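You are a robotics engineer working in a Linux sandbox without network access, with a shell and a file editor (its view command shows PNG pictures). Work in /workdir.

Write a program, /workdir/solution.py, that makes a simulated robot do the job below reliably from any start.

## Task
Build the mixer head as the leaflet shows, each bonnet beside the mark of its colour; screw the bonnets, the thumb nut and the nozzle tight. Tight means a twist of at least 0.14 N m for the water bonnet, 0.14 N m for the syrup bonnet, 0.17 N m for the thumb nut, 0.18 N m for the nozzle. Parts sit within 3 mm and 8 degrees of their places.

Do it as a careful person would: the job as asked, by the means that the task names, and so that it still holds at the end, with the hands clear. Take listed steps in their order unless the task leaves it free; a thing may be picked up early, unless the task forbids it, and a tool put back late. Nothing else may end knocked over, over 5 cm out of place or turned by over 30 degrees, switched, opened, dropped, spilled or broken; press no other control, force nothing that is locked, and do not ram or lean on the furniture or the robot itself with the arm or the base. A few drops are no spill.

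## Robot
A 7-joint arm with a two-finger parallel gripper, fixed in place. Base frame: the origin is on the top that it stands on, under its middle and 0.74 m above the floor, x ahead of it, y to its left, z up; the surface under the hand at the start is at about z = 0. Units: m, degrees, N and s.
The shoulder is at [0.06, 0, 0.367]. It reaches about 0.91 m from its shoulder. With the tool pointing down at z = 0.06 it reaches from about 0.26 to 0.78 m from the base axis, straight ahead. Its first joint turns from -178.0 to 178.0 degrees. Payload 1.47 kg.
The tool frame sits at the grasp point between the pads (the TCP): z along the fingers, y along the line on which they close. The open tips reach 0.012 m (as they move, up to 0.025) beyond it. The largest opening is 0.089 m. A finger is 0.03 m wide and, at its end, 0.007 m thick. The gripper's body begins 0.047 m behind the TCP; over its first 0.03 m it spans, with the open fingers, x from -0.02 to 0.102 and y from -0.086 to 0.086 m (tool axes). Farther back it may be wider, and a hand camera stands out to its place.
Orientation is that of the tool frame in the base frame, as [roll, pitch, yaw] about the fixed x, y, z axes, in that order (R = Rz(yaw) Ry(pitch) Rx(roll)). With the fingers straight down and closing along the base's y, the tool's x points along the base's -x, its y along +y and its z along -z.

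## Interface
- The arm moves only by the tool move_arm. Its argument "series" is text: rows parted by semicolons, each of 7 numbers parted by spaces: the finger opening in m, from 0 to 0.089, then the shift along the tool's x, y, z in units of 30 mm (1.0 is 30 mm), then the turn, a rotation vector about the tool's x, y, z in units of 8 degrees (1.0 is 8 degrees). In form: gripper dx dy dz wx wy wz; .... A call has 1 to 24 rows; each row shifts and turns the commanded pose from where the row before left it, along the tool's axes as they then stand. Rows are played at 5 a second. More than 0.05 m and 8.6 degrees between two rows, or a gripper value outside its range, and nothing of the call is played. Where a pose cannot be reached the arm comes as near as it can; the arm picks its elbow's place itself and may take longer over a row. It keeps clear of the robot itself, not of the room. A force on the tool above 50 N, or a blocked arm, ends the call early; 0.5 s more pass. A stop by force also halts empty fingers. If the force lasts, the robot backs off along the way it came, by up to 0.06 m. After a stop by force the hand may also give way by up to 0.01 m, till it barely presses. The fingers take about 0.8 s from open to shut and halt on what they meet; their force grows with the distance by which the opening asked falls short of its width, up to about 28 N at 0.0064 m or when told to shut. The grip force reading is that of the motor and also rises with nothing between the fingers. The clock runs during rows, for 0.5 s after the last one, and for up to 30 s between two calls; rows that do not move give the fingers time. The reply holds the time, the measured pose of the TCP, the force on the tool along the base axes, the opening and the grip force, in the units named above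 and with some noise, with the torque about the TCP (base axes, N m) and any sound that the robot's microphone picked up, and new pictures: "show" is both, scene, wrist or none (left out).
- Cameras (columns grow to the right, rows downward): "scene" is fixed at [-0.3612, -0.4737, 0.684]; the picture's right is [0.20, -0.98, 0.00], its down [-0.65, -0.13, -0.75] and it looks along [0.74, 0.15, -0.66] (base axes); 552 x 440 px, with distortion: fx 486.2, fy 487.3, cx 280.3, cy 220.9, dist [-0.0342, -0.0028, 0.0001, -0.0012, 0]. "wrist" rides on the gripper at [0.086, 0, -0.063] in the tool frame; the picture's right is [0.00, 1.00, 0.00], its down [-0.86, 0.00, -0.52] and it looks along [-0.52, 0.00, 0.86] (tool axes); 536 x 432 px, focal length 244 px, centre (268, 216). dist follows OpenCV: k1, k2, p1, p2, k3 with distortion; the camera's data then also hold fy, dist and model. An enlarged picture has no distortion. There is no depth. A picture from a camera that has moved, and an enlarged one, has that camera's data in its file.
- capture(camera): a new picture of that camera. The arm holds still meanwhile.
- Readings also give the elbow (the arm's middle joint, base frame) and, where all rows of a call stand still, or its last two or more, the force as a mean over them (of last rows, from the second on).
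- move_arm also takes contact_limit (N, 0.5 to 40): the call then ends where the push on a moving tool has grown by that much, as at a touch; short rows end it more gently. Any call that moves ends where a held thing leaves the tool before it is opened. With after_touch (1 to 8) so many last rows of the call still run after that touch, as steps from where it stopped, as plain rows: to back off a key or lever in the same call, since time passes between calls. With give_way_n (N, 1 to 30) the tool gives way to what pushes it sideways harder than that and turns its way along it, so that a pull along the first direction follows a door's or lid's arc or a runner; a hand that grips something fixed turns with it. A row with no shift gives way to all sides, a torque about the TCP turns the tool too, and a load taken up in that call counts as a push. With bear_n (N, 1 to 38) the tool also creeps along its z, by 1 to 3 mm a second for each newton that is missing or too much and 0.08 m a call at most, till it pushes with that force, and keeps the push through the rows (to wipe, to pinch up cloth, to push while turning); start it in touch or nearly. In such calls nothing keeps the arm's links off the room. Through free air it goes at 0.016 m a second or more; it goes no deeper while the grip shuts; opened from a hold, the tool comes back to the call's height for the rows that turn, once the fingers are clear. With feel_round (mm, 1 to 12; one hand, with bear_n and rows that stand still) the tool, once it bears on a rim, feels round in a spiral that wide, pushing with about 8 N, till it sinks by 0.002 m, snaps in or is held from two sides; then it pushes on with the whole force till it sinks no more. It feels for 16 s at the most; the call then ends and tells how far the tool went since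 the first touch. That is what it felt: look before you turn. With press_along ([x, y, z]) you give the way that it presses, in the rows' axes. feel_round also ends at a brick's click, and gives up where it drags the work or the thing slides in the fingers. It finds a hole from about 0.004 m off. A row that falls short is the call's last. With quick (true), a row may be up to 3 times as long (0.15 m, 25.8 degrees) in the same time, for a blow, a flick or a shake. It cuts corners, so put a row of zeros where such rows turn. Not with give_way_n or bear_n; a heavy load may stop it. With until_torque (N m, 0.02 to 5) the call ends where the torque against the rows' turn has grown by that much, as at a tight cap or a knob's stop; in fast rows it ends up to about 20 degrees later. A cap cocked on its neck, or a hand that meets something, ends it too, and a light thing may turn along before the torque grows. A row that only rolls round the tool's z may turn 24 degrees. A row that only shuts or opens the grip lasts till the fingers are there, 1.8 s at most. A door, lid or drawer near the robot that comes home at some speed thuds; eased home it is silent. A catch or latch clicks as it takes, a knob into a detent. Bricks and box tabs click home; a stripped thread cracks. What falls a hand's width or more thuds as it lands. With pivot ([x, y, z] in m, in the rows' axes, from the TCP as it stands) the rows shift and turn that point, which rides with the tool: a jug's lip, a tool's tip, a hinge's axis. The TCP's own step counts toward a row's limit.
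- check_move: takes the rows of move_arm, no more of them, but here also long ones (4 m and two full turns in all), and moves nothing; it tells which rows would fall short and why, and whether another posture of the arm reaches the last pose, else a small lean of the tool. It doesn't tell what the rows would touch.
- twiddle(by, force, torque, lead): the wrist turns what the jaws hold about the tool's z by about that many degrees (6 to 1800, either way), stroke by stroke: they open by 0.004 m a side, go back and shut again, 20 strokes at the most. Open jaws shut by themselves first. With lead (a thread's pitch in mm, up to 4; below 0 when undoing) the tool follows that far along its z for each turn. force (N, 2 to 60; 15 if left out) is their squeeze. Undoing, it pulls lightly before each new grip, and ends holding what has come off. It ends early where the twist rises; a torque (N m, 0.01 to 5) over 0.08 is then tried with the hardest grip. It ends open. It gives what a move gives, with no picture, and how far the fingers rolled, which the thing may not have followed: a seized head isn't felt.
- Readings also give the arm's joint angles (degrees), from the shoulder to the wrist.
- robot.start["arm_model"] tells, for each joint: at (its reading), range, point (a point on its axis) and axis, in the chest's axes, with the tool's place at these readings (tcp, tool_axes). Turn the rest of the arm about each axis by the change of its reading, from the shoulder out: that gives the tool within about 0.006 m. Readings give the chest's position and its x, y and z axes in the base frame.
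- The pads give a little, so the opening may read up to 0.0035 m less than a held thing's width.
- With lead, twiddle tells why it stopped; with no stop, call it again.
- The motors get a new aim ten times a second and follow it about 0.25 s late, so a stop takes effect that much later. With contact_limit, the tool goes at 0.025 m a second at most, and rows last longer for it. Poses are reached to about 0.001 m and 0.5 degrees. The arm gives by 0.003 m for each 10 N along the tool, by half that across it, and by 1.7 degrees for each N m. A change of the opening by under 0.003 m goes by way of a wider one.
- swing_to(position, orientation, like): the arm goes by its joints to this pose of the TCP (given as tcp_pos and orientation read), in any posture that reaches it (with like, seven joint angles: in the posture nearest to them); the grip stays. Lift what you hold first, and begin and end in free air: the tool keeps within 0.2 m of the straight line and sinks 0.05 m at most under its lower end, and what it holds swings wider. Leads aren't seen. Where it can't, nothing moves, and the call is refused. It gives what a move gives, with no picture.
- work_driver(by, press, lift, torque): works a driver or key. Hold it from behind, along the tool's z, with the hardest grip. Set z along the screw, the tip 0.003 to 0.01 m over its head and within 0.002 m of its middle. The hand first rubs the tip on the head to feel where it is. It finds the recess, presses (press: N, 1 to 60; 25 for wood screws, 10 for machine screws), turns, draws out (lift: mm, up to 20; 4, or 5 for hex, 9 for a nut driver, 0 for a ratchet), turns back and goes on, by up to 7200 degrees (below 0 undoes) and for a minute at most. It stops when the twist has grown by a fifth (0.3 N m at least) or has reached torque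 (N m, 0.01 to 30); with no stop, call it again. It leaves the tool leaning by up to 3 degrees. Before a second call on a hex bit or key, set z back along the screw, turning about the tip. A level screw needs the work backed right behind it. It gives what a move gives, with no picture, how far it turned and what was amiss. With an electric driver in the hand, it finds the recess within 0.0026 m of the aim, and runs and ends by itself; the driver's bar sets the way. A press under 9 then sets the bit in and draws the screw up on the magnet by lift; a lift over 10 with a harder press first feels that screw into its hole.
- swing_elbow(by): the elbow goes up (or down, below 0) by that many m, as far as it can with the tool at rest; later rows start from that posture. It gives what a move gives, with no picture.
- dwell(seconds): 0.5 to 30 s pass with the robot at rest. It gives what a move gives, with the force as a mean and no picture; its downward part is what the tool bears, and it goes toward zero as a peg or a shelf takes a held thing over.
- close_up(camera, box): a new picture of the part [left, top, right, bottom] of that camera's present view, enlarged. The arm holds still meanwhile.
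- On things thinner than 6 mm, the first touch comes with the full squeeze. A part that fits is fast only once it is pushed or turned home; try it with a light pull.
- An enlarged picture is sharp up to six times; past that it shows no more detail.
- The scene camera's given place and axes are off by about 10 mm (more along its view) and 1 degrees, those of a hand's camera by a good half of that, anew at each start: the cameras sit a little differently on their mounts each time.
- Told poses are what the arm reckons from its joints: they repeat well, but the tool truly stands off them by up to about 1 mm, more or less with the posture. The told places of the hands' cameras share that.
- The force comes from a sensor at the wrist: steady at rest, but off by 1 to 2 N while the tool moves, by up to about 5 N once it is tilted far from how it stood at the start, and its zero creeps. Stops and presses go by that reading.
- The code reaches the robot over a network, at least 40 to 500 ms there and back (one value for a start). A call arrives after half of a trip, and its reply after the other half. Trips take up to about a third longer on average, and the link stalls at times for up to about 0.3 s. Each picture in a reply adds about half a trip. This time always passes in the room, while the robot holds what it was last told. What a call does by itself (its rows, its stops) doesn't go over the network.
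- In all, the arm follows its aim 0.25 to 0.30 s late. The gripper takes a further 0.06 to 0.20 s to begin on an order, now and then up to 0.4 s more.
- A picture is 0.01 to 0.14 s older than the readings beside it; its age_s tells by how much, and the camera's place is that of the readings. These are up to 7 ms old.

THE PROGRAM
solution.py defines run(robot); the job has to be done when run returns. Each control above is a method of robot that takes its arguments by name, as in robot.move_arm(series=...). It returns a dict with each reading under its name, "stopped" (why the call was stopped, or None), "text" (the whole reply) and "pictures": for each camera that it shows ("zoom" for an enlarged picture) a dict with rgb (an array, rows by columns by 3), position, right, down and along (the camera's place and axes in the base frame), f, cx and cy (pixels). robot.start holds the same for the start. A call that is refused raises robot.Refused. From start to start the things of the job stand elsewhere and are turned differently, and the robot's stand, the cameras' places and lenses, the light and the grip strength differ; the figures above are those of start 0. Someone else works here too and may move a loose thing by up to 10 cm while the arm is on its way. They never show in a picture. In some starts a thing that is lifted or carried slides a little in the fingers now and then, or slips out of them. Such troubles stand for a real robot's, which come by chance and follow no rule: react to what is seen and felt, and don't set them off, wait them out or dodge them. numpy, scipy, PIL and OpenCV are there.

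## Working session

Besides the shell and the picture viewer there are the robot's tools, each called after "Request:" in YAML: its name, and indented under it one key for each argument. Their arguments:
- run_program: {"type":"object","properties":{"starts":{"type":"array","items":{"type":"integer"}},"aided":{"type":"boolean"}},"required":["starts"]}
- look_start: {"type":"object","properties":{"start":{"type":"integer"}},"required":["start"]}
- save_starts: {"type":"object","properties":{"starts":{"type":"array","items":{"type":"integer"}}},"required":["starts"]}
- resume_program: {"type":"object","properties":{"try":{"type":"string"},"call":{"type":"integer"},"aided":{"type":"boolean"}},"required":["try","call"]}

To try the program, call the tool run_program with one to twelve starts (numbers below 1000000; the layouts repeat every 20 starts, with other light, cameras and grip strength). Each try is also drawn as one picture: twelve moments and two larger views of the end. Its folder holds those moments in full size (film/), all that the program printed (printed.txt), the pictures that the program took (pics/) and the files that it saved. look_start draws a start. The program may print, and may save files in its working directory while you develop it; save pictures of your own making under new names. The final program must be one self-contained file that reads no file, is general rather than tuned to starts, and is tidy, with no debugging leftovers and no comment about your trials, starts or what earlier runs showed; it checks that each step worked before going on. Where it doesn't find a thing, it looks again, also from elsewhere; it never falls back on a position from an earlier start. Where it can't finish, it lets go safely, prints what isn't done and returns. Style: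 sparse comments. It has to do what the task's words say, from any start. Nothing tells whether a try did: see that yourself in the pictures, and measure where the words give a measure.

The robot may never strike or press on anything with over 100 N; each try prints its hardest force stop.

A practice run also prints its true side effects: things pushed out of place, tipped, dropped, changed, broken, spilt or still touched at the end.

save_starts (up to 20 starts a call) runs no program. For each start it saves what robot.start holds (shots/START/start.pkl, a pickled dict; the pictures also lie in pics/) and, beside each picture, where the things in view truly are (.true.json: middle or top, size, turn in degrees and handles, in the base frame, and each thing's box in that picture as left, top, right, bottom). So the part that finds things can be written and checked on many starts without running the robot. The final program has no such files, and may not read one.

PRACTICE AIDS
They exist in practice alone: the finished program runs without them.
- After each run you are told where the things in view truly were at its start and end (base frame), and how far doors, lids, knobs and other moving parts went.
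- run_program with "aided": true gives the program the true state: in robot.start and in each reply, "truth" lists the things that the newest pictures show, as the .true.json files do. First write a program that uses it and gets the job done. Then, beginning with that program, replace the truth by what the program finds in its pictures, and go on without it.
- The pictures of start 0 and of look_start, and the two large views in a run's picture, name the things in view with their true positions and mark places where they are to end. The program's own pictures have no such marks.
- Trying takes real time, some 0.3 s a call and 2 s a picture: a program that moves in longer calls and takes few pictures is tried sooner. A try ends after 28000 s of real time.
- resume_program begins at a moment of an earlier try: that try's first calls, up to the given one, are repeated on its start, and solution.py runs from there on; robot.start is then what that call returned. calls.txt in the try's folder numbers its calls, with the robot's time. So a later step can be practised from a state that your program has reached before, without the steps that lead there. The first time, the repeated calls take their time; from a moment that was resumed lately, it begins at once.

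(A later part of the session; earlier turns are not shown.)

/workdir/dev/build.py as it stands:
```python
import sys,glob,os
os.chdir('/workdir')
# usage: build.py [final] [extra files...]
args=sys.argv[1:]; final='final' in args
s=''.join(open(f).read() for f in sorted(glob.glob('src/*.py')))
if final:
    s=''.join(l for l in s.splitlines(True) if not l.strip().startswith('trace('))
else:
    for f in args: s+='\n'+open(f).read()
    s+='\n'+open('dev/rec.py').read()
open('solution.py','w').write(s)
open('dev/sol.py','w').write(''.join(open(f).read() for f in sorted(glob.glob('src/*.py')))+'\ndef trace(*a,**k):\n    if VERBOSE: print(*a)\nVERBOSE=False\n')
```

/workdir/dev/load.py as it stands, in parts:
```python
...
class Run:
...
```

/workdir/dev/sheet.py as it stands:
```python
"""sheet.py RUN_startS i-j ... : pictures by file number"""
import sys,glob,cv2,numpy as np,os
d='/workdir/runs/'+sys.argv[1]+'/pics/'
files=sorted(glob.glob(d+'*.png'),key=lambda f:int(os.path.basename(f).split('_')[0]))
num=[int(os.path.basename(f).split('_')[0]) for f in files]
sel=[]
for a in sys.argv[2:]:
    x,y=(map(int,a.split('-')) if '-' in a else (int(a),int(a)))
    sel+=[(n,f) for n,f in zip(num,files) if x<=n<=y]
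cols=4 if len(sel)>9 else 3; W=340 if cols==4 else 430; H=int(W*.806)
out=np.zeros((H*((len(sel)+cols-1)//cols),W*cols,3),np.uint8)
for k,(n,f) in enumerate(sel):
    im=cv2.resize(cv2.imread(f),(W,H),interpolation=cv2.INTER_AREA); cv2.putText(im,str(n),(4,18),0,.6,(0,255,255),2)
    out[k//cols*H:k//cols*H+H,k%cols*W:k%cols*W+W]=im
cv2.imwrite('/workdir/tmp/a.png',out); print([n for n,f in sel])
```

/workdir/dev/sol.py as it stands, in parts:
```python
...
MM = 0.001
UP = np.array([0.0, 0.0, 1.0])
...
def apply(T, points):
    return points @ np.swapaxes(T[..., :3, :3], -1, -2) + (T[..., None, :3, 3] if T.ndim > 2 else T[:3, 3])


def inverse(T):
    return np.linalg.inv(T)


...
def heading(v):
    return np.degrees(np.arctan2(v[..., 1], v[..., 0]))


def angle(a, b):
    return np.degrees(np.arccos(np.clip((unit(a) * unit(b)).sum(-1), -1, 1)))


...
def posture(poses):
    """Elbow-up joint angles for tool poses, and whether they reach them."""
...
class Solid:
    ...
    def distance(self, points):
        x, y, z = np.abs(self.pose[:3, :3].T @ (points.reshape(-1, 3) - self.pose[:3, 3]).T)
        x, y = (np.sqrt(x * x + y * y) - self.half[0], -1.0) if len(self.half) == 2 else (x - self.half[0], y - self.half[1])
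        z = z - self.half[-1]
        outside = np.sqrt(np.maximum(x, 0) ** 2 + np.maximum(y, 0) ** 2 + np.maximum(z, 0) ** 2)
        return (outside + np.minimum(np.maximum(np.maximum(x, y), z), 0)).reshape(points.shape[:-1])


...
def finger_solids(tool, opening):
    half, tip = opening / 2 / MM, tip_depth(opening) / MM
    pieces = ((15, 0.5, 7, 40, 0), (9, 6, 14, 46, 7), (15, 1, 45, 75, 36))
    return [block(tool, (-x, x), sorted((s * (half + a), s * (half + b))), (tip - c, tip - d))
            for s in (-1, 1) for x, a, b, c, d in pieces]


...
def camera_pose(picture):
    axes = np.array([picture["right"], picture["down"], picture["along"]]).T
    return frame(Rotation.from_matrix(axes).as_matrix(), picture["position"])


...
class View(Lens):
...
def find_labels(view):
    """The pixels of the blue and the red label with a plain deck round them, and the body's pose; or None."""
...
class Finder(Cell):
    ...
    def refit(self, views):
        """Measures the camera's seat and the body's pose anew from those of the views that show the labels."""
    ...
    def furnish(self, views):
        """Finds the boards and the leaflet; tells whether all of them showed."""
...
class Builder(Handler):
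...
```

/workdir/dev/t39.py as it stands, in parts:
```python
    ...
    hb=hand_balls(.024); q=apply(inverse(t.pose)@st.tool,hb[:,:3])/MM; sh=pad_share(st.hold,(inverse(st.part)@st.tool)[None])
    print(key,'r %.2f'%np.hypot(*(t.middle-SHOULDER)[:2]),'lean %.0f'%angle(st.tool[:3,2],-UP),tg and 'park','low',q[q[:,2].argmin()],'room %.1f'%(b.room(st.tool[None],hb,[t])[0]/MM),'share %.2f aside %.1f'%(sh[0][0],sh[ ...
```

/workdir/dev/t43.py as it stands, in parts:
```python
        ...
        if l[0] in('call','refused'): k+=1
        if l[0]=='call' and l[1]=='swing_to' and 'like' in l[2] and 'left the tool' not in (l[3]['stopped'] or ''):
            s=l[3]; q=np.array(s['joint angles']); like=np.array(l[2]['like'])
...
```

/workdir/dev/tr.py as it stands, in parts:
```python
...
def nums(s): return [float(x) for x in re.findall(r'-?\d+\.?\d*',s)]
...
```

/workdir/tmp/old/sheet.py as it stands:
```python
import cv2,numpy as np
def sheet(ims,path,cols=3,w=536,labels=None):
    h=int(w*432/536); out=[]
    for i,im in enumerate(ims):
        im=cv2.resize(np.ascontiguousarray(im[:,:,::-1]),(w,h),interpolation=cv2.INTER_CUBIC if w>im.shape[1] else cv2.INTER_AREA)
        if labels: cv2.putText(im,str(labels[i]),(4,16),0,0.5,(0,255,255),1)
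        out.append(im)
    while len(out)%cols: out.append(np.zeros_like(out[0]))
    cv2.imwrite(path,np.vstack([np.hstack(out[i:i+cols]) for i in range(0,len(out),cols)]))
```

View /workdir/tmp/a.png

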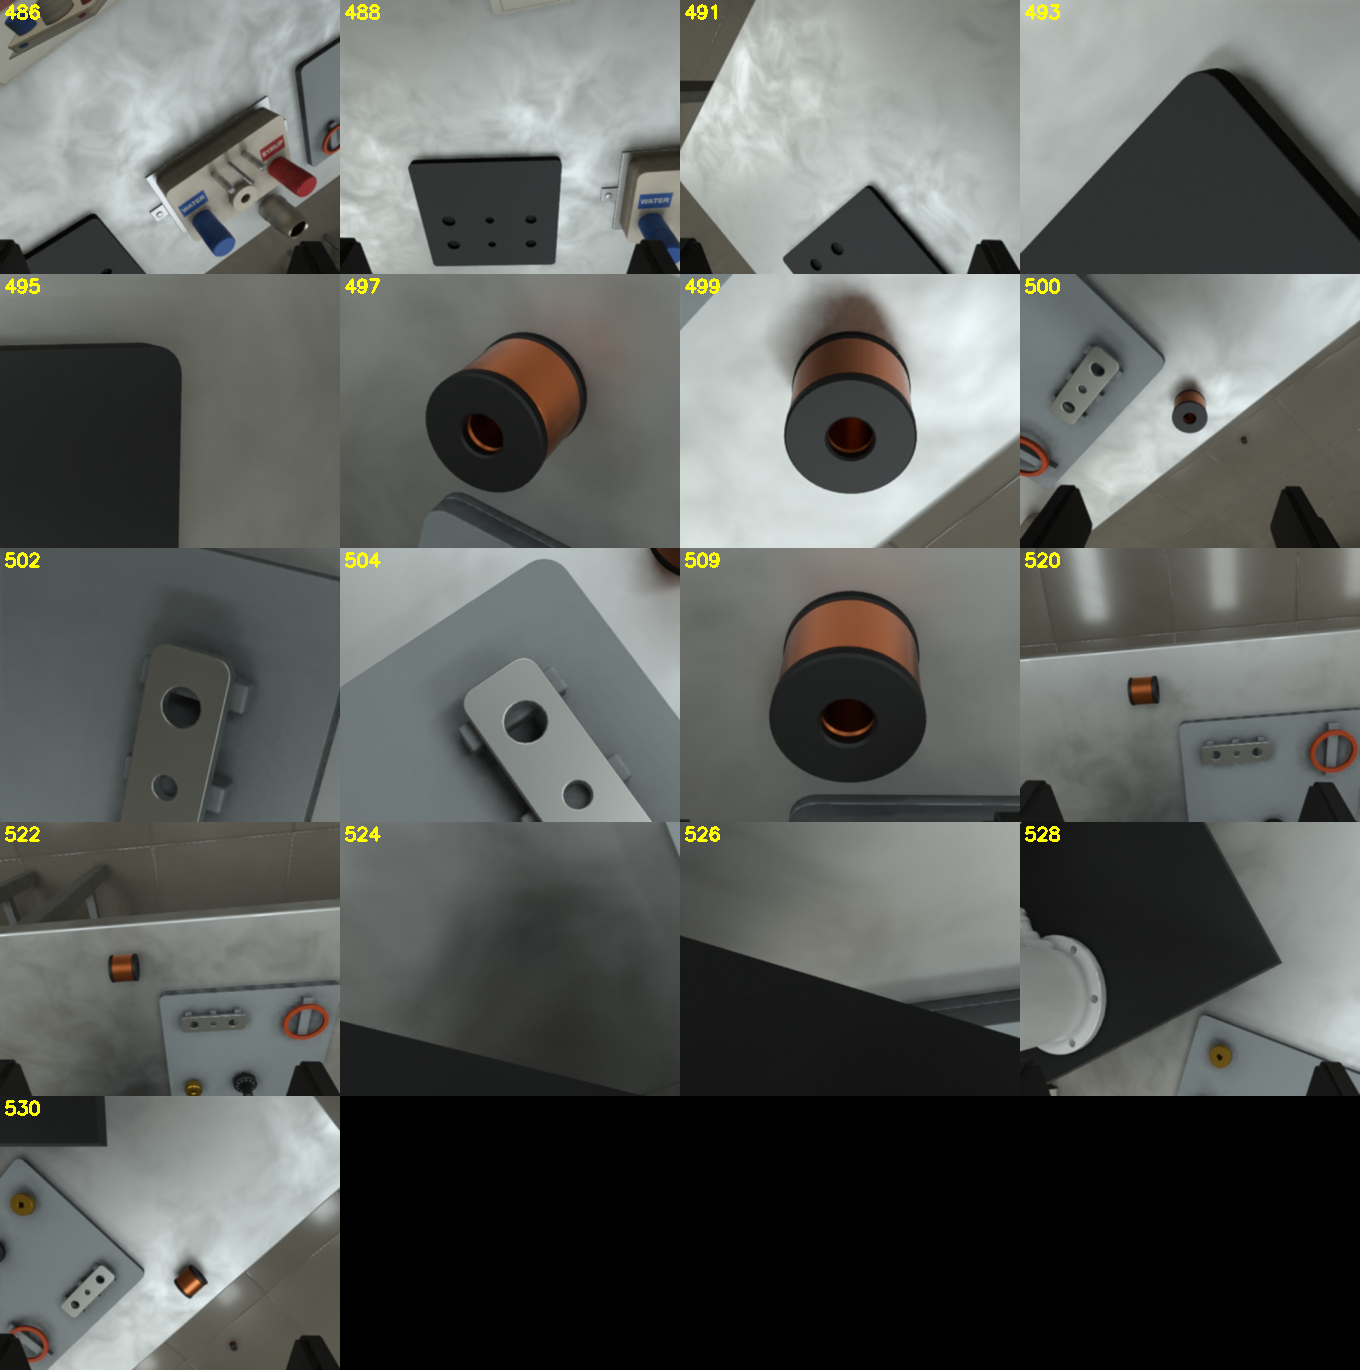

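```bash
cd /workdir/dev && awk '{print $1,$2,$4}' ../runs/027_start2013/calls.txt | sed -n '325,375p' | tr '\n' ';'; ls ../runs/027_start2013/pics/*.png | sed 's/.*\///;s/_zoom.png//' | tr '\n' ' ' | cut -c350-620
```

```text
325 661.1 twiddle;326 662.6 move_arm;327 665.5 move_arm;328 666.6 move_arm;329 683.7 twiddle;330 685.3 move_arm;331 689.2 move_arm;332 689.6 close_up;333 691.9 swing_to;334 692.3 close_up;335 696.9 swing_to;336 697.2 close_up;337 698.6 close_up;338 700.7 move_arm;339 703.6 swing_to;340 704.9 move_arm;341 706.4 move_arm;342 706.8 close_up;343 708.1 move_arm;344 711.0 move_arm;345 712.8 move_arm;346 714.3 move_arm;347 717.9 move_arm;348 718.2 close_up;349 720.3 move_arm;350 721.6 swing_to;351 722.8 swing_to;352 724.1 move_arm;353 726.0 move_arm;354 727.6 swing_to;355 727.9 close_up;356 729.8 swing_to;357 730.1 close_up;358 734.4 swing_to;359 734.9 close_up;360 736.7 swing_to;361 737.1 close_up;362 739.4 swing_to;363 739.8 close_up;364 742.4 swing_to;365 742.8 close_up;366 745.2 swing_to;367 745.5 close_up;368 748.5 swing_to;369 748.9 close_up;370 751.4 swing_to;371 751.8 close_up;372 755.8 swing_to;373 756.1 close_up;374 758.3 swing_to;375 758.7 close_up;32 342 343 349 353 377 379 381 382 387 393 401 403 405 407 409 411 413 415 417 419 422 424 426 428 430 432 434 436 438 441 443 445 447 449 451 453 455 457 459 461 463 466 468 470 472 474 476 478 480 482 484 486 488 491 493 495 497 499 500 502 504 509 520 522 524 526 528 
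```

```bash
cd /workdir/dev && python3 sheet.py 027_start2013 379-409
```

```text
[379, 381, 382, 387, 393, 401, 403, 405, 407, 409]
```

View /workdir/tmp/a.png

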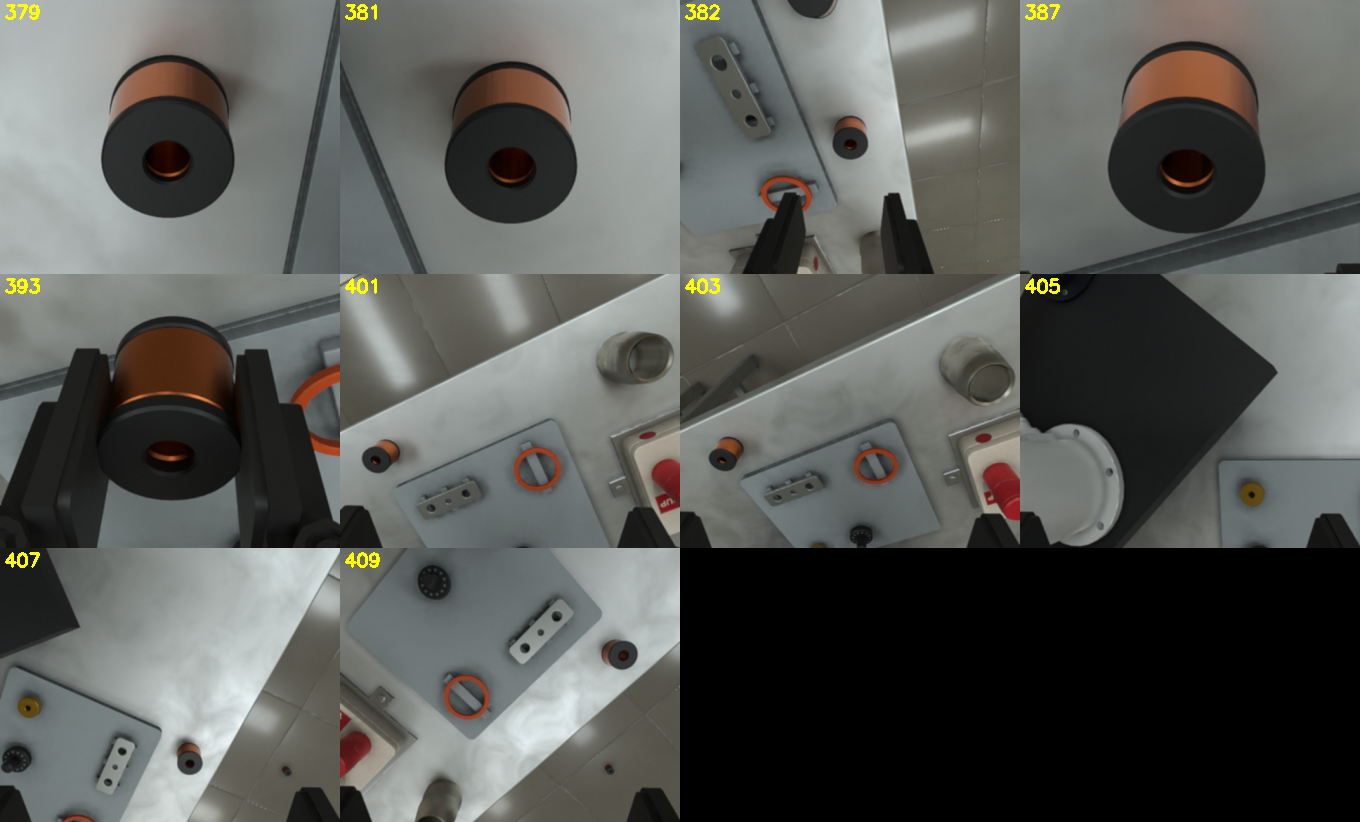

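```bash
cd /workdir && python3 dev/build.py >/dev/null && cp tmp/final_026.py solution.py && cd dev && cat load.py | head -50 && cat ../src/c_view.py | head -75 && sed -n 150,189p ../src/g_find.py
```

```text
import pickle,cv2,numpy as np,glob,json
from sol import *
from sheet import sheet
np.set_printoptions(precision=2,suppress=True,linewidth=220)
class Run:
    def __init__(s,name):
        s.dir=f'/workdir/runs/{name}'; s.log=pickle.load(open(s.dir+'/log.pkl','rb')); s.start=s.log[0][1]
        s.data=[l for l in s.log if l[0]=='data']; s.meta={}; op=s.start['opening']; s.state={}
        st=s.start; s.files=[f for f in sorted(glob.glob(s.dir+'/pics/*.png'),key=lambda f:int(f.split('/')[-1].split('_')[0])) if not f.split('/')[-1].startswith('000_')]
        for l in s.log:
            if l[0]=='call':
                if 'opening' in l[3]: st=l[3]
                if l[4]: s.meta[l[5]]=list(l[4].items())[0]; s.state[l[5]]=st
        c=[d for d in s.data if d[1]=='calibrated']
        if c: s.mount,s.body,s.ncal=c[-1][2]['mount'],c[-1][2]['body'],c[-1][3]
        else: s.mount=np.eye(4)
        j=json.load(open(s.dir+'/pics/000_wrist.json')); p0={k:np.array(v) if isinstance(v,list) else v for k,v in j.items()}
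        T=frame(Rotation.from_euler('xyz',s.start['orientation'],degrees=True).as_matrix(),s.start['tcp_pos']); s.seat0=inverse(T)@camera_pose(p0)
    def picture(s,i):
        cam,p=s.meta[i]; p=dict(p); p['rgb']=cv2.imread(s.files[i-1])[:,:,::-1].copy(); return p
    def view(s,i):
        p=s.picture(i); tool=camera_pose(p)@inverse(s.seat0); v=View(p,s.mount,finger_solids(tool,s.state[i]['opening'])); v.tool=tool; return v
def dots(v,pts,scale=1,col=(0,255,0),im=None):
    if im is None: im=cv2.resize(v.rgb,None,fx=scale,fy=scale,interpolation=cv2.INTER_CUBIC)
    for u in v.project(pts):
        q=((u+.5)*scale-.5).round().astype(int); cv2.circle(im,(int(q[0]),int(q[1])),1,col,-1)
    return im


# ---------------------------------------------------------------- pictures and edge fitting

def camera_pose(picture):
    axes = np.array([picture["right"], picture["down"], picture["along"]]).T
    return frame(Rotation.from_matrix(axes).as_matrix(), picture["position"])


def nudge(change):
    return frame(turn(change[3:]), change[:3])


class Lens:
    """A pinhole camera at a pose."""

    def __init__(self, pose, f, middle, size):
        self.pose, self.f, self.middle, self.size = pose, f, np.array(middle, float), np.array(size)

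    @property
    def eye(self):
        return self.pose[:3, 3]

    def project(self, points):
        p = (points - self.eye) @ self.pose[:3, :3]
        return self.middle + self.f * p[..., :2] / np.maximum(p[..., 2:], 1e-3)

    def normals(self, points, tangents):
        pixels = self.project(points)
        along = unit(self.project(points + 1e-5 * tangents) - pixels)
        return pixels, along[:, ::-1] * [1, -1]

    def inside(self, pixels, border=3):
        return ((pixels >= border) & (pixels < self.size - border)).all(-1)

    def onto(self, pixels, height):
        """Where the pixels' rays meet a level plane."""
        rays = (pixels - self.middle) / self.f @ self.pose[:3, :2].T + self.pose[:3, 2]
        return self.eye + rays * (height - self.eye[2]) / np.minimum(rays[..., 2:], -1e-3)

    def pixel(self, point):
        """The size of a pixel at a point."""
        return ((point - self.eye) @ self.pose[:3, 2]) / self.f


def sample(image, pixels):
    uv = np.asarray(pixels, np.float32).reshape(-1, 2)
    padded = np.zeros((-(-len(uv) // 1024) * 1024, 2), np.float32)
    padded[:len(uv)] = uv
    values = cv2.remap(image, padded.reshape(-1, 1024, 2), None, cv2.INTER_LINEAR, borderMode=cv2.BORDER_REPLICATE)
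    return values.reshape(len(padded), -1)[:len(uv)].reshape(np.shape(pixels)[:-1] + image.shape[2:])


class View(Lens):
    def __init__(self, picture, mount=np.eye(4), hand=()):
        self.rgb, self.told, self.hand = picture["rgb"], camera_pose(picture), hand
        super().__init__(self.told @ mount, picture["f"], (picture["cx"], picture["cy"]), self.rgb.shape[1::-1])
        self.image = cv2.GaussianBlur(self.rgb.astype(np.float32), (0, 0), 0.8)

    def contrast(self, pixels, normals, reach):
        """The colour step at each half pixel across the expected edges."""
        offsets = span(-reach - 1, reach + 1, 0.5)
        across = pixels[:, None] + offsets[:, None] * normals[:, None]
        colours = np.mean([sample(self.image, across + side * normals[:, None, ::-1] * [1, -1])
                           for side in (-1.5, 0, 1.5)], 0)
        return offsets[1:-1], np.linalg.norm(colours[:, 2:] - colours[:, :-2], axis=2)

    def edges(self, points, tangents, reach):
        """The nearest clear edge for each outline point: its pixel, its normal and a weight."""
        pixels, normals = self.normals(points, tangents)
        offsets, step = self.contrast(pixels, normals, reach)
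        peak = (step[:, 1:-1] >= step[:, 2:]) & (step[:, 1:-1] > step[:, :-2])
        merit = peak * np.sqrt(step[:, 1:-1]) * np.exp(-0.5 * (offsets[1:-1] / (0.6 * reach)) ** 2)
        i, j = np.arange(len(step)), merit.argmax(1) + 1
        before, top, after = step[i, j - 1], step[i, j], step[i, j + 1]


def top_view(cues, body, height, xs, ys):
    """Edge flow and darkness of a level plane, on a grid in the body's frame."""
    def drawn(lens, image):
        lens_matrix = np.array([[lens.f, 0, lens.middle[0]], [0, lens.f, lens.middle[1]], [0, 0, 1]])
        return cv2.warpPerspective(image, lens_matrix @ (inverse(lens.pose) @ plane)[:3], (3 * len(xs), 3 * len(ys)),
                                   flags=cv2.INTER_LINEAR | cv2.WARP_INVERSE_MAP, borderMode=cv2.BORDER_REPLICATE)

    plane = body @ np.array([[MM, 0, xs[0] - MM], [0, MM, ys[0] - MM], [0, 0, height], [0, 0, 1]])
    total, weight = 0, 0.3
    for cue in cues:
        flow = edge_flow(drawn(cue.view, np.log(cue.view.image + 20)))
        shown = drawn(cue, np.pad(np.ones(cue.size[::-1] - 6, np.float32), 3))[..., None]
        total, weight = total + shown * np.dstack([flow, drawn(cue, cue.dark)]), weight + shown
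    return blur(cv2.resize((total / weight).astype(np.float32), (len(xs), len(ys)), interpolation=cv2.INTER_AREA), 0.7)


def find_flat(shape, cues, body, ys, yaws, darkness):
    """The pose of a board or of the leaflet, by its outline and by how much its darkness counts."""
    step = 3 * MM
    n = int(np.hypot(*shape.half) * MM / step) + 4
    xs, ys = np.arange(-0.45 - n * step, 0.45 + n * step, step), np.arange(ys[0] - n * step, ys[1] + n * step, step)
    plane = top_view(cues, body, shape.height, xs, ys)
    curve = shape.outline(np.eye(4), UP, step)
    curve = curve[curve[:, 2] < shape.height + 2 * MM]
    face = grid(*[np.linspace(-0.8, 0.8, 9) * half * MM for half in shape.half], [0])
    best = -np.inf, None
    for yaw in yaws:
        points, tangents = placed(flat(0, 0, yaw), curve)
        stencil = np.zeros((2 * n + 1, 2 * n + 1, 3), np.float32)
        column, row = np.round(points[:, :2] / step).astype(int).T + n
        stencil[row, column, :2] = -doubled(tangents) / len(curve)
        column, row = np.round(apply(flat(0, 0, yaw), face)[:, :2] / step).astype(int).T + n
        stencil[row, column, 2] = darkness / len(face)
        _, score, _, (column, row) = cv2.minMaxLoc(cv2.matchTemplate(plane, stencil, cv2.TM_CCORR))
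        if score > best[0]:
            best = score, body @ flat(xs[column + n], ys[row + n], yaw)
    views = [cue.view for cue in cues]
    return best[0], fit_pose(shape, best[1], views, body_solids(body), np.eye(3), (9, 9, 0.01, 0.01, 0.01, 3), (6, 4, 2.5, 1.5))
```

```bash
cd /workdir/dev && mv sheet.py bynum.py && cat > sheet.py <<'EOF'
import cv2,numpy as np
def sheet(ims,path,cols,W,labels=None):
    H=int(W*ims[0].shape[0]/ims[0].shape[1]); out=np.zeros((H*((len(ims)+cols-1)//cols),W*cols,3),np.uint8)
    for k,im in enumerate(ims):
        im=cv2.resize(np.ascontiguousarray(im).astype(np.uint8),(W,H),interpolation=cv2.INTER_AREA)
        if labels: cv2.putText(im,str(labels[k]),(4,16),0,.5,(255,255,0),1)
        out[k//cols*H:k//cols*H+H,k%cols*W:k%cols*W+W]=im
    cv2.imwrite(path,out[:,:,::-1])
EOF
cat > bare.py <<'EOF'
"""a run without a log: pictures only"""
from load import *
import sol,os
sol.trace=lambda *a,**k: a[0] is not None and print('  ',*[np.round(x,2) if isinstance(x,(float,np.ndarray)) else x for x in a])
class Bare:
    def __init__(s,name):
        s.dir=f'/workdir/runs/{name}/pics/'; s.nums=sorted(int(os.path.basename(f)[:3]) for f in glob.glob(s.dir+'*zoom.png'))
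        p=s.read('000_wrist'); T=camera_pose(p)@inverse(Run('025_start1002').seat0)
        class R: pass
        r=R(); r.Refused=KeyError
        r.start=dict(pictures=dict(wrist=p,scene=s.read('000_scene')),tcp_pos=T[:3,3],orientation=Rotation.from_matrix(T[:3,:3]).as_euler('xyz',degrees=True),opening=.089)
        r.start['joint angles']=posture(T)[0][0]; s.b=Builder(r)
    def read(s,n):
        p={k:np.array(v) if isinstance(v,list) else v for k,v in json.load(open(s.dir+n+'.json')).items()}; p['rgb']=cv2.imread(s.dir+n+'.png')[:,:,::-1].copy(); return p
    def view(s,num,opening=.089):
        p=s.read('%03d_zoom'%num); tool=camera_pose(p)@inverse(s.b.native.pose); v=View(p,s.b.mount,finger_solids(tool,opening)); v.tool=v.aim=tool; return v
    def setup(s,ncal=4,nsur=10):
        b=s.b; vs=[s.view(n) for n in s.nums[:ncal+nsur]]; b.body=find_labels(vs[0])[1]; b.refit(vs[:ncal]); b.refit(vs); b.furnish(vs[ncal:]); return vs[ncal:]
EOF
cat > t48.py <<'EOF'
from bare import *
r=Bare('027_start2011'); vs=r.setup(); b=r.b
print(b.body)
for s in b.furniture: print(type(s).__name__, round(s.top,3), np.round(s.distance(np.array([[.301,.453,.01],[.301,.453,.06],[.42,.45,.04]])),3))
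sheet([v.rgb for v in vs],'/workdir/tmp/a.png',4,340)
EOF
python3 t48.py
```

```text
   calibrated 4 [-0.58 -0.11 -3.64] [350.88 305.55] -179.55 0.16
   calibrated 6 [ 0.64 -0.56 -3.58] [350.91 305.45] -179.98 0.2
   board 0.65 [-278.1   -24.37   -0.  ]
   board 0.27 [ -0.91 -40.17  -0.  ]
   leaflet 0.62 [-29.14 223.58   0.  ]
[[-1.    0.    0.    0.35]
 [-0.   -1.    0.    0.31]
 [ 0.    0.    1.    0.  ]
 [ 0.    0.    0.    1.  ]]
Solid 0.04 [0.09 0.09 0.09]
Solid 0.006 [0.08 0.1  0.08]
Solid 0.009 [0.14 0.14 0.14]
Solid 0.012 [0.23 0.23 0.11]
Solid 0.012 [-0.    0.05  0.03]
Solid 0.02 [0.03 0.05 0.1 ]
Solid 0.02 [0.12 0.12 0.16]
Solid 0.02 [0.15 0.15 0.18]
Solid 0.02 [0.18 0.18 0.21]
Solid 0.052 [0.12 0.11 0.12]
Solid 0.09 [0.19 0.19 0.19]
Solid 0.05 [0.16 0.16 0.11]
Solid 0.05 [0.12 0.12 0.17]
Solid 0.08 [0.2  0.2  0.18]
Solid 0.08 [0.19 0.18 0.2 ]
Solid 0.02 [0.37 0.37 0.35]
Solid 0.04 [0.38 0.38 0.37]
Solid 0.06 [0.4  0.39 0.38]
Solid 0.08 [0.41 0.41 0.39]
Solid 0.1 [0.42 0.42 0.41]
Solid 0.12 [0.44 0.43 0.42]
Solid 0.14 [0.46 0.45 0.44]
Solid 0.16 [0.47 0.46 0.45]
Solid 0.18 [0.49 0.48 0.47]
Solid 0.2 [0.51 0.5  0.49]
Solid 0.22 [0.53 0.51 0.5 ]
Solid 0.24 [0.55 0.53 0.52]
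Solid 0.26 [0.57 0.55 0.54]
Solid 0.28 [0.59 0.57 0.56]
Solid 1.5 [0.6 0.6 0.6]
```

View /workdir/tmp/a.png

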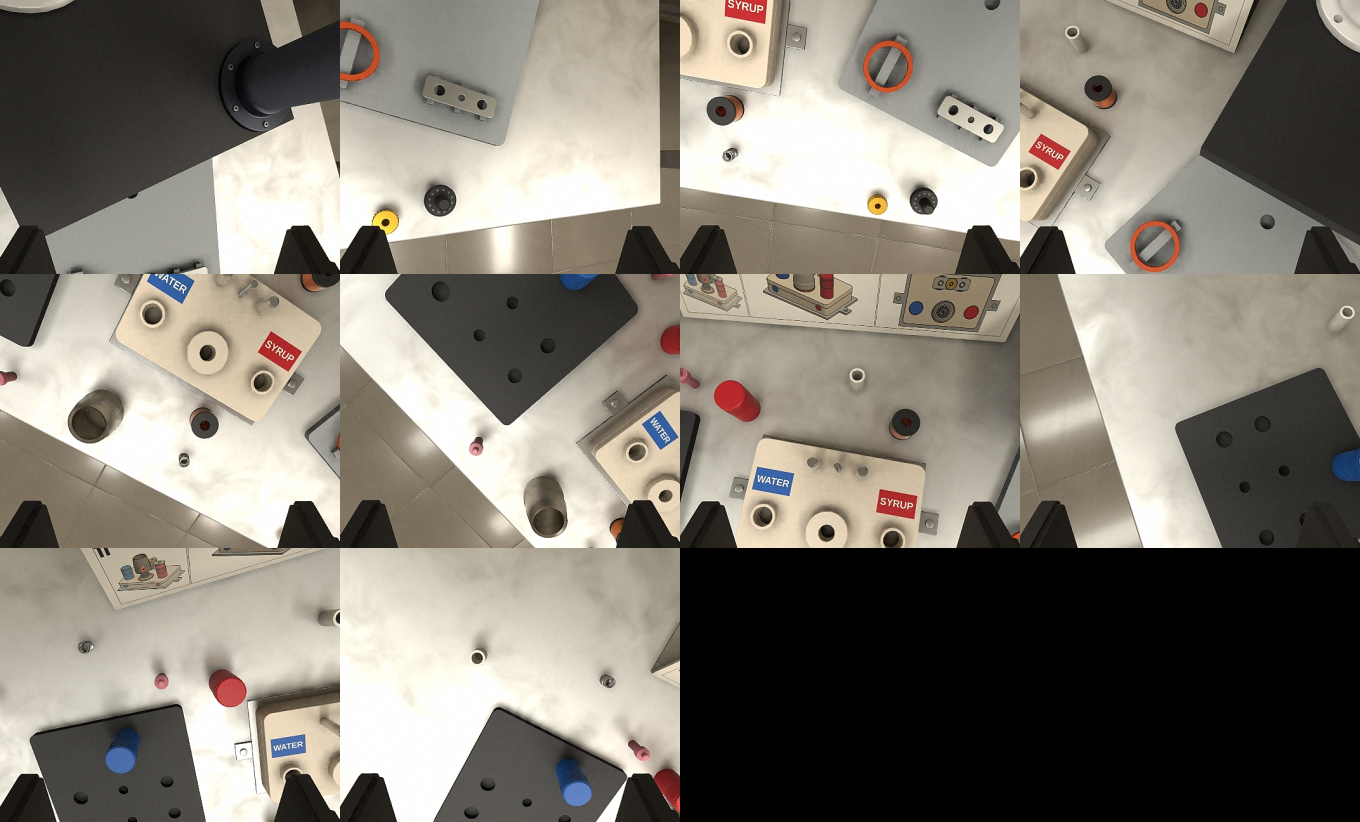

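```bash
cd /workdir && sed -n 1,149p src/g_find.py; grep -n "class Board" -A32 src/e_shapes.py; grep -n "STAND" src/a_base.py src/d_body.py src/e_shapes.py; grep -h " board " runs/0{15,17,18,19,21,25}_*/trace.txt | awk '{print $5}' | paste - - | sort -k2 -n | head -12
```

```text
# ---------------------------------------------------------------- finding things in pictures

GRAIN, FINE = 0.0007, 0.00035


def blur(image, sigma):
    if sigma < 6:
        return cv2.GaussianBlur(image, (0, 0), sigma)
    small = cv2.resize(image, None, fx=0.25, fy=0.25, interpolation=cv2.INTER_AREA)
    return cv2.resize(cv2.GaussianBlur(small, (0, 0), sigma / 4), image.shape[1::-1])


def edge_flow(logs):
    """Edges as vectors at twice their angle, of about unit length where they are clear."""
    gx, gy = (cv2.Sobel(logs, -1, 1 - i, i) / 8 for i in (0, 1))
    xx, xy, yy = (gx * gx).sum(2), (gx * gy).sum(2), (gy * gy).sum(2)
    return np.dstack([xx - yy, 2 * xy]) / (xx + yy + max(0.022 ** 2, 6 * np.median(xx + yy)))[..., None]


def doubled(normals):
    return np.stack([normals[:, 0] ** 2 - normals[:, 1] ** 2, 2 * normals[:, 0] * normals[:, 1]], 1)


class Cues(Lens):
    """A view at a set grain, as maps of its edges and of where each sort of part may be; the screen may hide some of it."""

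    def __init__(self, view, point, grain=GRAIN, screen=()):
        size = np.round(view.size * min(1, view.pixel(point) / grain)).astype(int)
        scale = size[0] / view.size[0]
        super().__init__(view.pose, view.f * scale, (view.middle + 0.5) * size / view.size - 0.5, size)
        rgb = blur(cv2.resize(view.rgb.astype(np.float32), size.tolist(), interpolation=cv2.INTER_AREA), 0.7)
        self.view, self.grain, self.screen, self.maps, logs = view, grain, screen, {}, np.log(rgb + 8)
        self.flow = edge_flow(np.log(rgb + 20))
        self.busy, self.open = np.linalg.norm(self.flow, axis=2), np.pad(np.ones(size[::-1] - 4, np.uint8), 2)
        self.chroma = logs[..., ::2] - logs[..., 1:2] - np.float32([0.025, -0.065])
        self.dark = np.clip((np.percentile(logs[..., 1], 85) - logs.max(2) - 0.6) / 0.4, 0, 1)
        self.mask(view.hand)

    def tint(self, kind):
        strength = np.linalg.norm(kind.colour)
        way = kind.colour / strength if strength > 0.2 else np.array([0, 1])
        off = (self.chroma - kind.colour) @ np.array([way / max(0.33 * strength, 0.16), way[::-1] * [1, -1] / (0.1 + 0.07 * strength)]).T
        like = np.exp(-0.5 * (off ** 2).sum(2))
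        if kind is COIL:
            return np.maximum(like, self.dark * np.exp(-0.5 * (self.chroma ** 2).sum(2) / 0.2 ** 2))
        if kind is SPRING:
            return like * blur(self.busy, 1.2 * GRAIN / self.grain)
        return like * (self.dark if kind is DIFFUSER else 1 - 0.7 * self.dark if kind in (SLEEVE, YOKE) else 1)

    def paint(self, corners, value):
        pixels = np.clip(self.project(corners), -9999, 9999)
        cv2.fillConvexPoly(self.open, cv2.convexHull(np.round(pixels).astype(np.int32)), value)
        self.maps = {}

    def mask(self, solids):
        """Takes known things out of the picture; the plain top of a wide, low one stays in."""
        for solid in sorted(solids, key=lambda solid: solid.top):
            corners = solid.corners(1.5 * MM)
            if ((corners - self.eye) @ self.pose[:3, 2]).min() > 0:
                self.paint(corners, 0)
                if solid.top < 0.045 and solid.half[:2].min() > 0.05 and solid.half[0] < 0.12:
                    self.paint(apply(solid.pose, grid((-1, 1), (-1, 1), [1]) * (solid.half - [0.005, 0.005, 0])), 1)

    def layers(self, kind):
        if kind not in self.maps:
            self.maps = {kind: np.dstack([blur(self.flow, 0.6), self.tint(kind), self.open]).astype(np.float32) * self.open[..., None]}
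        return self.maps[kind]

    def promise(self, kind):
        """A map that is high at the middle of such a part."""
        layers, size = self.layers(kind), np.clip(kind.shape.radius * 0.7, 0.006, 0.018) / GRAIN
        strength = np.linalg.norm(layers[..., :2], axis=2)
        flow, tint = blur(layers[..., :2] * strength[..., None], size), blur(layers[..., 2], 0.7 * size)
        lumps = blur(strength ** 2, size) - np.linalg.norm(flow, axis=2)
        return lumps * tint * (1 if kind in PLAIN else np.maximum(tint - blur(tint, 2 * size), 0.05 * tint))

    def match(self, kind, R, middles):
        """For a part turned by R with its middle at each of the points, which are near one another: means of the
        edges along its outline and of its colour inside and outside, each with the share of it that is in view."""
        shape, centre = kind.shape, middles.mean(0)
        pose, layers = frame(R, centre - R @ shape.middle), self.layers(kind)
        points, tangents = placed(pose, shape.outline(pose, self.eye, max(shape.radius, shape.height / 2) / 5, True))
        pixels, normals = self.normals(points, tangents)
        border = cv2.convexHull(self.project(apply(pose, shape.hull)).astype(np.float32))[:, 0]
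        border += 4 * GRAIN / self.grain * unit(border - border.mean(0))
        flesh = apply(pose, kind.flesh)
        groups = pixels, self.project(flesh), border
        group = np.repeat(np.arange(3), [len(members) for members in groups])
        share = np.eye(3)[group] / np.bincount(group, minlength=3).clip(1)
        share[:-len(border)] *= ~hidden(np.vstack([points, flesh]), self.eye, self.screen)[:, None]
        weights = np.zeros((len(group), 4, 2, 3), np.float32)
        weights[:len(pixels), :2, 0, 0] = doubled(normals) * share[:len(pixels), :1]
        weights[:, 2, 0, 1:], weights[:, 3, 1] = share[:, 1:], share
        spots, shifts = (np.float32(p).view(np.complex64) for p in (np.vstack(groups), self.project(middles) - self.project(centre)))
        values = cv2.remap(layers, (spots.T + shifts)[..., None].view(np.float32), None, cv2.INTER_LINEAR)
        return (values.reshape(len(middles), -1) @ weights.reshape(-1, 6)).T.reshape(2, 3, -1)


def merit(kind, R, middles, cues):
    sums, shares = np.sum([cue.match(kind, R, middles) for cue in cues], 0)
    edges, inside, outside = (sums + [[0], [0], [0.15]]) / (shares + 0.15)
    if kind is SPRING:
        return 0.6 * edges + 0.6 * (inside - outside)
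    return edges * np.minimum(inside + 0.4, 1) + (0.3 * (inside - outside) if kind not in PLAIN else 0)


def watchers(cues, point, radius, solids, least=0.5):
    """The views that show the place best."""
    box = point + grid((-radius, 0, radius), (-radius, 0, radius), [0])
    shares = np.array([cue.inside(cue.project(box)).mean() for cue in cues])
    for i in np.flatnonzero(shares > 0.5):
        shares[i] -= hidden(box, cues[i].eye, [*solids, *cues[i].view.hand]).mean()
    return [cues[i] for i in np.argsort(-shares, kind="stable")[:3] if shares[i] > max(least, shares.max() - 0.25)]


def best_pose(kind, cues, options):
    """The best merit and pose among options, each a turn with points for the part's middle."""
    best = -np.inf, None
    for R, middles in options:
        merits = merit(kind, R, middles, cues)
        if merits.max() > best[0]:
            best = merits.max(), frame(R, middles[merits.argmax()] - R @ kind.shape.middle)
    return best


def climb(kind, cues, pose, axes, shifts, spins, scales=(1, 1, 0.5, 0.25)):
    """Searches round a pose in ever finer steps, by up to so many mm along and degrees about the axes."""
    for scale in scales:
        steps = grid(*[np.linspace(-d, d, 2 * int(np.ceil(d / 2)) + 1) * scale * MM for d in shifts])
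        turns = turn(np.radians(grid(*[np.linspace(-w, w, 2 * int(np.ceil(w / 6)) + 1) * scale for w in spins])) @ axes.T)
        middles = apply(pose, kind.shape.middle) + steps @ axes.T
        score, pose = best_pose(kind, cues, [(R @ pose[:3, :3], middles) for R in turns])
    return score, pose


def slipped(kind, cues, pose, axes, pivot):
    """The best merit and pose of a part that has swung about the axes' y and slid along their z; the less the likelier."""
    options, steps = [], grid([0], (-0.5, 0, 0.5), span(-2, 2, 0.5))
    for swing, rise in grid(np.r_[span(-45, 45, 3), span(-7.5, 7.5, 3)], span(-24, 12, 4)):
        R = turn(np.radians(swing) * axes[:, 1])
        middles = pivot + R @ (apply(pose, kind.shape.middle) - pivot) + (steps + UP * rise) @ axes.T * MM
        if kind is not YOKE or angle(R @ pose[:3, 2] * np.sign(pose[2, 2]), cues[0].eye - middles[0]) < 78:
            score, option = best_pose(kind, cues, [(R @ pose[:3, :3], middles)])
            options.append((score, 0.004 * abs(swing) + 0.008 * abs(rise), option))
    refined = [(score - doubt, option) for _, doubt, start in sorted(options, key=lambda entry: entry[1] - entry[0])[:5]
               for score, option in [climb(kind, cues, start, axes, (0.6, 0.3, 0.4), (0, 1, 0), (1, 0.5))]]
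    return max(refined, key=lambda entry: entry[0], default=(0, pose))
116:class Board(Shape):
117-    """A parts board with its holes and rails, in mm."""
118-
119-    height, radius = BOARD * MM, 30 * MM
120-
121-    def __init__(self, half_x, half_y, holes, rails=()):
122-        self.half, self.holes, self.rails = (half_x, half_y), holes, rails
123-
124-    def solids(self, pose):
125-        pieces = [(0, 0, *self.half, BOARD)] + [(x, y, a + 1.5, b, RAIL) for x, y, a, b in self.rails]
126-        return [block(pose, (x - a, x + a), (y - b, y + b), (0, top)) for x, y, a, b, top in pieces]
127-
128-    def outline(self, pose, eye, step):
129-        return in_metres(rectangle(0, 0, BOARD - 0.3, *self.half, step / MM, 8),
130-                         *[ring(x, y, BOARD, r, int(6 * r * MM / step) + 4) for x, y, r in self.holes],
131-                         *[rectangle(x, y, RAIL - 0.3, a, b, step / MM) for x, y, a, b in self.rails])
132-
133-
134-class Leaflet(Shape):
135-    """The leaflet on its stand, from the middle of its lower edge."""
136-
137-    height, radius, half, slope = 0.0, 60 * MM, (210, 0), 0.62
138-
139-    def solids(self, pose):
140-        return [block(pose, (-220, 220), (self.slope * z - 8, 200), (z, z + 20)) for z in range(0, 280, 20)]
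141-
142-    def outline(self, pose, eye, step):
143-        return in_metres(stroke((-210, 0, 1), (210, 0, 1), step / MM),
144-                         *[stroke((x, 0, 1), (x, 40 * self.slope, 41), step / MM) for x in (-210, 210)])
145-
146-
147-def showing(shape, pose, view, solids, step):
148-    """The part's outline as far as nothing hides it in the view."""
src/a_base.py:240:STAND = [block(np.eye(4), (-135, 150), (-160, 210), (66, 103)), drum(np.eye(4), 0, 0, 105, 0, 70),
0.65	0.29
0.61	0.32
0.62	0.36
0.62	0.37
0.61	0.38
0.63	0.39
0.64	0.39
0.60	0.40
0.58	0.41
0.63	0.41
0.56	0.42
0.56	0.42
```

```bash
cd /workdir/dev && cat > t49.py <<'EOF'
"""cache: mount, body and survey picture numbers of all runs"""
from bare import *
sol.trace=lambda *a,**k: None
from multiprocessing import Pool
def one(name):
    try:
        r=Bare(name); b=r.b; vs=[r.view(n) for n in r.nums[:14]]
        b.body=find_labels(vs[0])[1]; ok=b.refit(vs[:4]); b.refit(vs)
        return name,(b.mount,b.body,ok)
    except Exception as e: return name,None
names=[d.split('/')[-1] for p in ('019','020','021','025','026','027','018') for d in sorted(glob.glob(f'/workdir/runs/{p}_start*'))]
with Pool(2) as p: out=dict(p.map(one,names))
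pickle.dump(out,open('/workdir/tmp/cal_all.pkl','wb')); print(len(out),[n for n,v in out.items() if v is None or not v[2]])
EOF
time python3 t49.py
cat > t50.py <<'EOF'
"""slip-outs: where from, where to"""
from load import *
import os
for d in sorted(glob.glob('/workdir/runs/0[12]*_start*')):
    if not os.path.exists(d+'/log.pkl') or d.split('/')[-1][:3] in('022','023','024'): continue
    r=Run(d.split('/')[-1]); kind=None
    if not hasattr(r,'body'): continue
    for i,l in enumerate(r.log):
        if l[0]=='data' and l[1] in('hover',): kind=l[2]['kind']
        if l[0]=='call' and 'left the tool' in (l[3].get('stopped') or ''):
            p=apply(inverse(r.body),np.array(l[3]['tcp_pos'])); R=Rotation.from_euler('xyz',l[3]['orientation'],degrees=True).as_matrix()
            nxt=[m for m in r.log[i:] if m[0]=='data' and m[1] in('inspect','seated') and m[2]['kind']==kind][:3]
            ends=[apply(inverse(r.body),m[2]['pose'][:3,3]) for m in nxt]
            e=min(ends,key=lambda e:np.linalg.norm((e-p)[:2])) if ends else np.full(3,np.nan); m=nxt[[x is e for x in ends].index(True)] if ends else None
            print(d.split('/')[-1],kind,l[1],'from',(p/MM).round(),'lean %.0f'%angle(R[:,2],-UP),'to',(e/MM).round(),'dist %.0f'%(np.linalg.norm((e-p)[:2])/MM),'tilt',m and round(angle(m[2]['pose'][:3,2],UP)))
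EOF
python3 t50.py
```

```text
72 ['020_start1000']
real	0m16.279s
user	0m27.912s
sys	0m1.384s
Traceback (most recent call last):
  File "/workdir/dev/t50.py", line 6, in <module>
    r=Run(d.split('/')[-1]); kind=None
  File "/workdir/dev/load.py", line 17, in __init__
    j=json.load(open(s.dir+'/pics/000_wrist.json')); p0={k:np.array(v) if isinstance(v,list) else v for k,v in j.items()}
                ~~~~^^^^^^^^^^^^^^^^^^^^^^^^^^^^^^
FileNotFoundError: [Errno 2] No such file or directory: '/workdir/runs/010_start11/pics/000_wrist.json'
```

```bash
cd /workdir/dev && sed -i "s/in('022','023','024')/in('010','011','012','013','014','016','022','023','024')/" t50.py && python3 t50.py; python3 - <<'EOF'
import json,glob
for f in glob.glob('/workdir/shots/11/pics/*scene.true.json'): print([ (t['name'],t['centre'],t.get('turn')) for t in json.load(open(f)) if 'board' in t['name']] if isinstance(json.load(open(f)),list) else list(json.load(open(f)).keys()))
EOF
cat world.py | head -30
```

```text
015_start100 piston move_arm from [-414.  -12.  110.] lean 0 to [-414.  -11.    0.] dist 0 tilt 0
015_start110 water bonnet move_arm from [-52. -25. 141.] lean 44 to [-66. -19.  44.] dist 15 tilt 0
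015_start110 yoke move_arm from [327. -14. 107.] lean 15 to [323. -14.  21.] dist 4 tilt 4
017_start100 nozzle move_arm from [-62.  98. 150.] lean 0 to [-65. 100.   0.] dist 3 tilt 0
017_start104 yoke move_arm from [334. -52. 103.] lean 30 to [342. -51.  20.] dist 7 tilt 0
017_start107 thumb nut swing_to from [-15.  39. 183.] lean 30 to [-9. 50. 52.] dist 13 tilt 90
017_start111 yoke swing_to from [-16.  42. 180.] lean 15 to [ 0. 41. 40.] dist 16 tilt 0
017_start114 seal swing_to from [183.  28. 140.] lean 0 to [197.  13.  18.] dist 21 tilt 12
017_start117 piston swing_to from [-119.   16.  130.] lean 2 to [-188.  -77.    6.] dist 116 tilt 85
018_start105 piston move_arm from [ 57. 153. 140.] lean 5 to [ 58. 157.   6.] dist 3 tilt 85
019_start200 spring swing_to from [ 66. -21. 117.] lean 0 to [ 63. -18.  64.] dist 4 tilt 6
019_start200 coil move_arm from [ 177. -160.   94.] lean 0 to [ 169. -154.    0.] dist 10 tilt 0
019_start215 seal swing_to from [ 32. -31. 141.] lean 0 to [ -0. -24.  40.] dist 33 tilt 0
021_start1002 coil swing_to from [ 39.  85. 146.] lean 15 to [35. 92.  0.] dist 8 tilt 0
021_start1002 coil move_arm from [ 226. -159.   94.] lean 0 to [ 225. -159.    0.] dist 1 tilt 0
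021_start1017 syrup bonnet move_arm from [-140.   74.   68.] lean 45 to [-186.   70.   16.] dist 46 tilt 90
025_start1002 seal swing_to from [ 79. -58. 144.] lean 1 to [ 121. -102.    0.] dist 60 tilt 0
025_start316 diffuser move_arm from [-39. 133.  81.] lean 0 to [-38. 132.   0.] dist 1 tilt 0
['time_s', 'things']
# truth -> model, for offline planner tests and aided runs
NAMES={'ceramic sleeve':SLEEVE,'flow piston':PISTON,'spring':SPRING,'solenoid coil':COIL,'coil yoke':YOKE,'nozzle seal':SEAL,'diffuser':DIFFUSER,'water bonnet':WATER,'syrup bonnet':SYRUP,'thumb nut':NUT,'nozzle':NOZZLE}
def from_truth(c,truth,axis=lambda t:t['yaw']-90):
    c.things=[]; c.furniture=body_solids(c.body)+[wall(c.body)]; leaf=leaflet_zone(c.body)
    for t in truth:
        k=NAMES.get(t['name']); p=np.array(t['centre'])
        if k:
            R=about('z',axis(t))@about('y',t['tilt']) if t['tilt'] else about('z',t['yaw'])
            c.things.append(Thing(k,frame(R,p-R@k.shape.middle)))
            if k is YOKE: c.things[-1].pose[2,3]=.02
            if k is SEAL: c.things[-1].pose[2,3]=.02
        elif 'board' in t['name']:
            c.furniture+=(BLACK_BOARD if 'reg' in t['name'] else GREY_BOARD).solids(flat(*p[:2],t['yaw']))
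        else:
            T=flat(*p[:2],t['yaw']); leaf=[block(T,(-210,210),(-97+z*.6,97),(z,z+22)) for z in range(0,265,22)]
    c.furniture+=leaf
```

```bash
cd /workdir/dev && cat > t51.py <<'EOF'
"""boards and leaflet against the truth on all recorded surveys"""
from bare import *
from multiprocessing import Pool
import sys
cal=pickle.load(open('/workdir/tmp/cal_all.pkl','rb')); truth=pickle.load(open('/workdir/tmp/truth.pkl','rb'))
def one(name):
    got=[]; sol.trace=lambda *a,**k: a[0] in('board','leaflet') and got.append((a[1],list(k.values())[0]))
    r=Bare(name); b=r.b; b.mount,b.body,ok=cal[name]; vs=[r.view(n,.089) for n in r.nums[(4 if ok else 5):][:10]]
    b.furnish(vs); T={t['name']:t for t in truth[int(name.split('start')[1])%20]}; out=[]
    for (s,p),n in zip(got,('regulator parts board','nozzle parts board','mixer head leaflet')):
        t=T.get(n)
        if t is None: out.append((s,np.nan,np.nan)); continue
        c=apply(p,np.array([0,.097*('leaf' in n),0])); out.append((s,np.linalg.norm(c[:2]-t['centre'][:2])/MM,(heading(p[:3,0])-t['yaw']+180)%360-180))
    return name,np.array(out)
with Pool(2) as p: res=p.map(one,list(cal))
for n,o in res:
    if np.nanmax(o[:,1])>6 or np.nanmax(np.abs(o[:,2]))>3 or o[1,0]<float(sys.argv[1]): print(n,o.ravel())
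A=np.array([o for n,o in res]); print('min score',A[:,:,0].min(0),'median',np.median(A[:,:,0],0),'err median',np.nanmedian(A[:,:,1],0),'max',np.nanmax(A[:,:,1],0))
EOF
time python3 t51.py 0.35
```

```text
multiprocessing.pool.RemoteTraceback: 
"""
Traceback (most recent call last):
  File "/workdir/dev/t51.py", line 8, in one
    r=Bare(name); b=r.b; b.mount,b.body,ok=cal[name]; vs=[r.view(n,.089) for n in r.nums[(4 if ok else 5):][:10]]
                         ^^^^^^^^^^^^^^^^^
TypeError: cannot unpack non-iterable NoneType object
"""

The above exception was the direct cause of the following exception:

Traceback (most recent call last):
  File "/workdir/dev/t51.py", line 15, in <module>
    with Pool(2) as p: res=p.map(one,list(cal))
                           ~~~~~^^^^^^^^^^^^^^^
TypeError: cannot unpack non-iterable NoneType object

real	4m6.269s
user	7m12.909s
sys	0m6.447s
```

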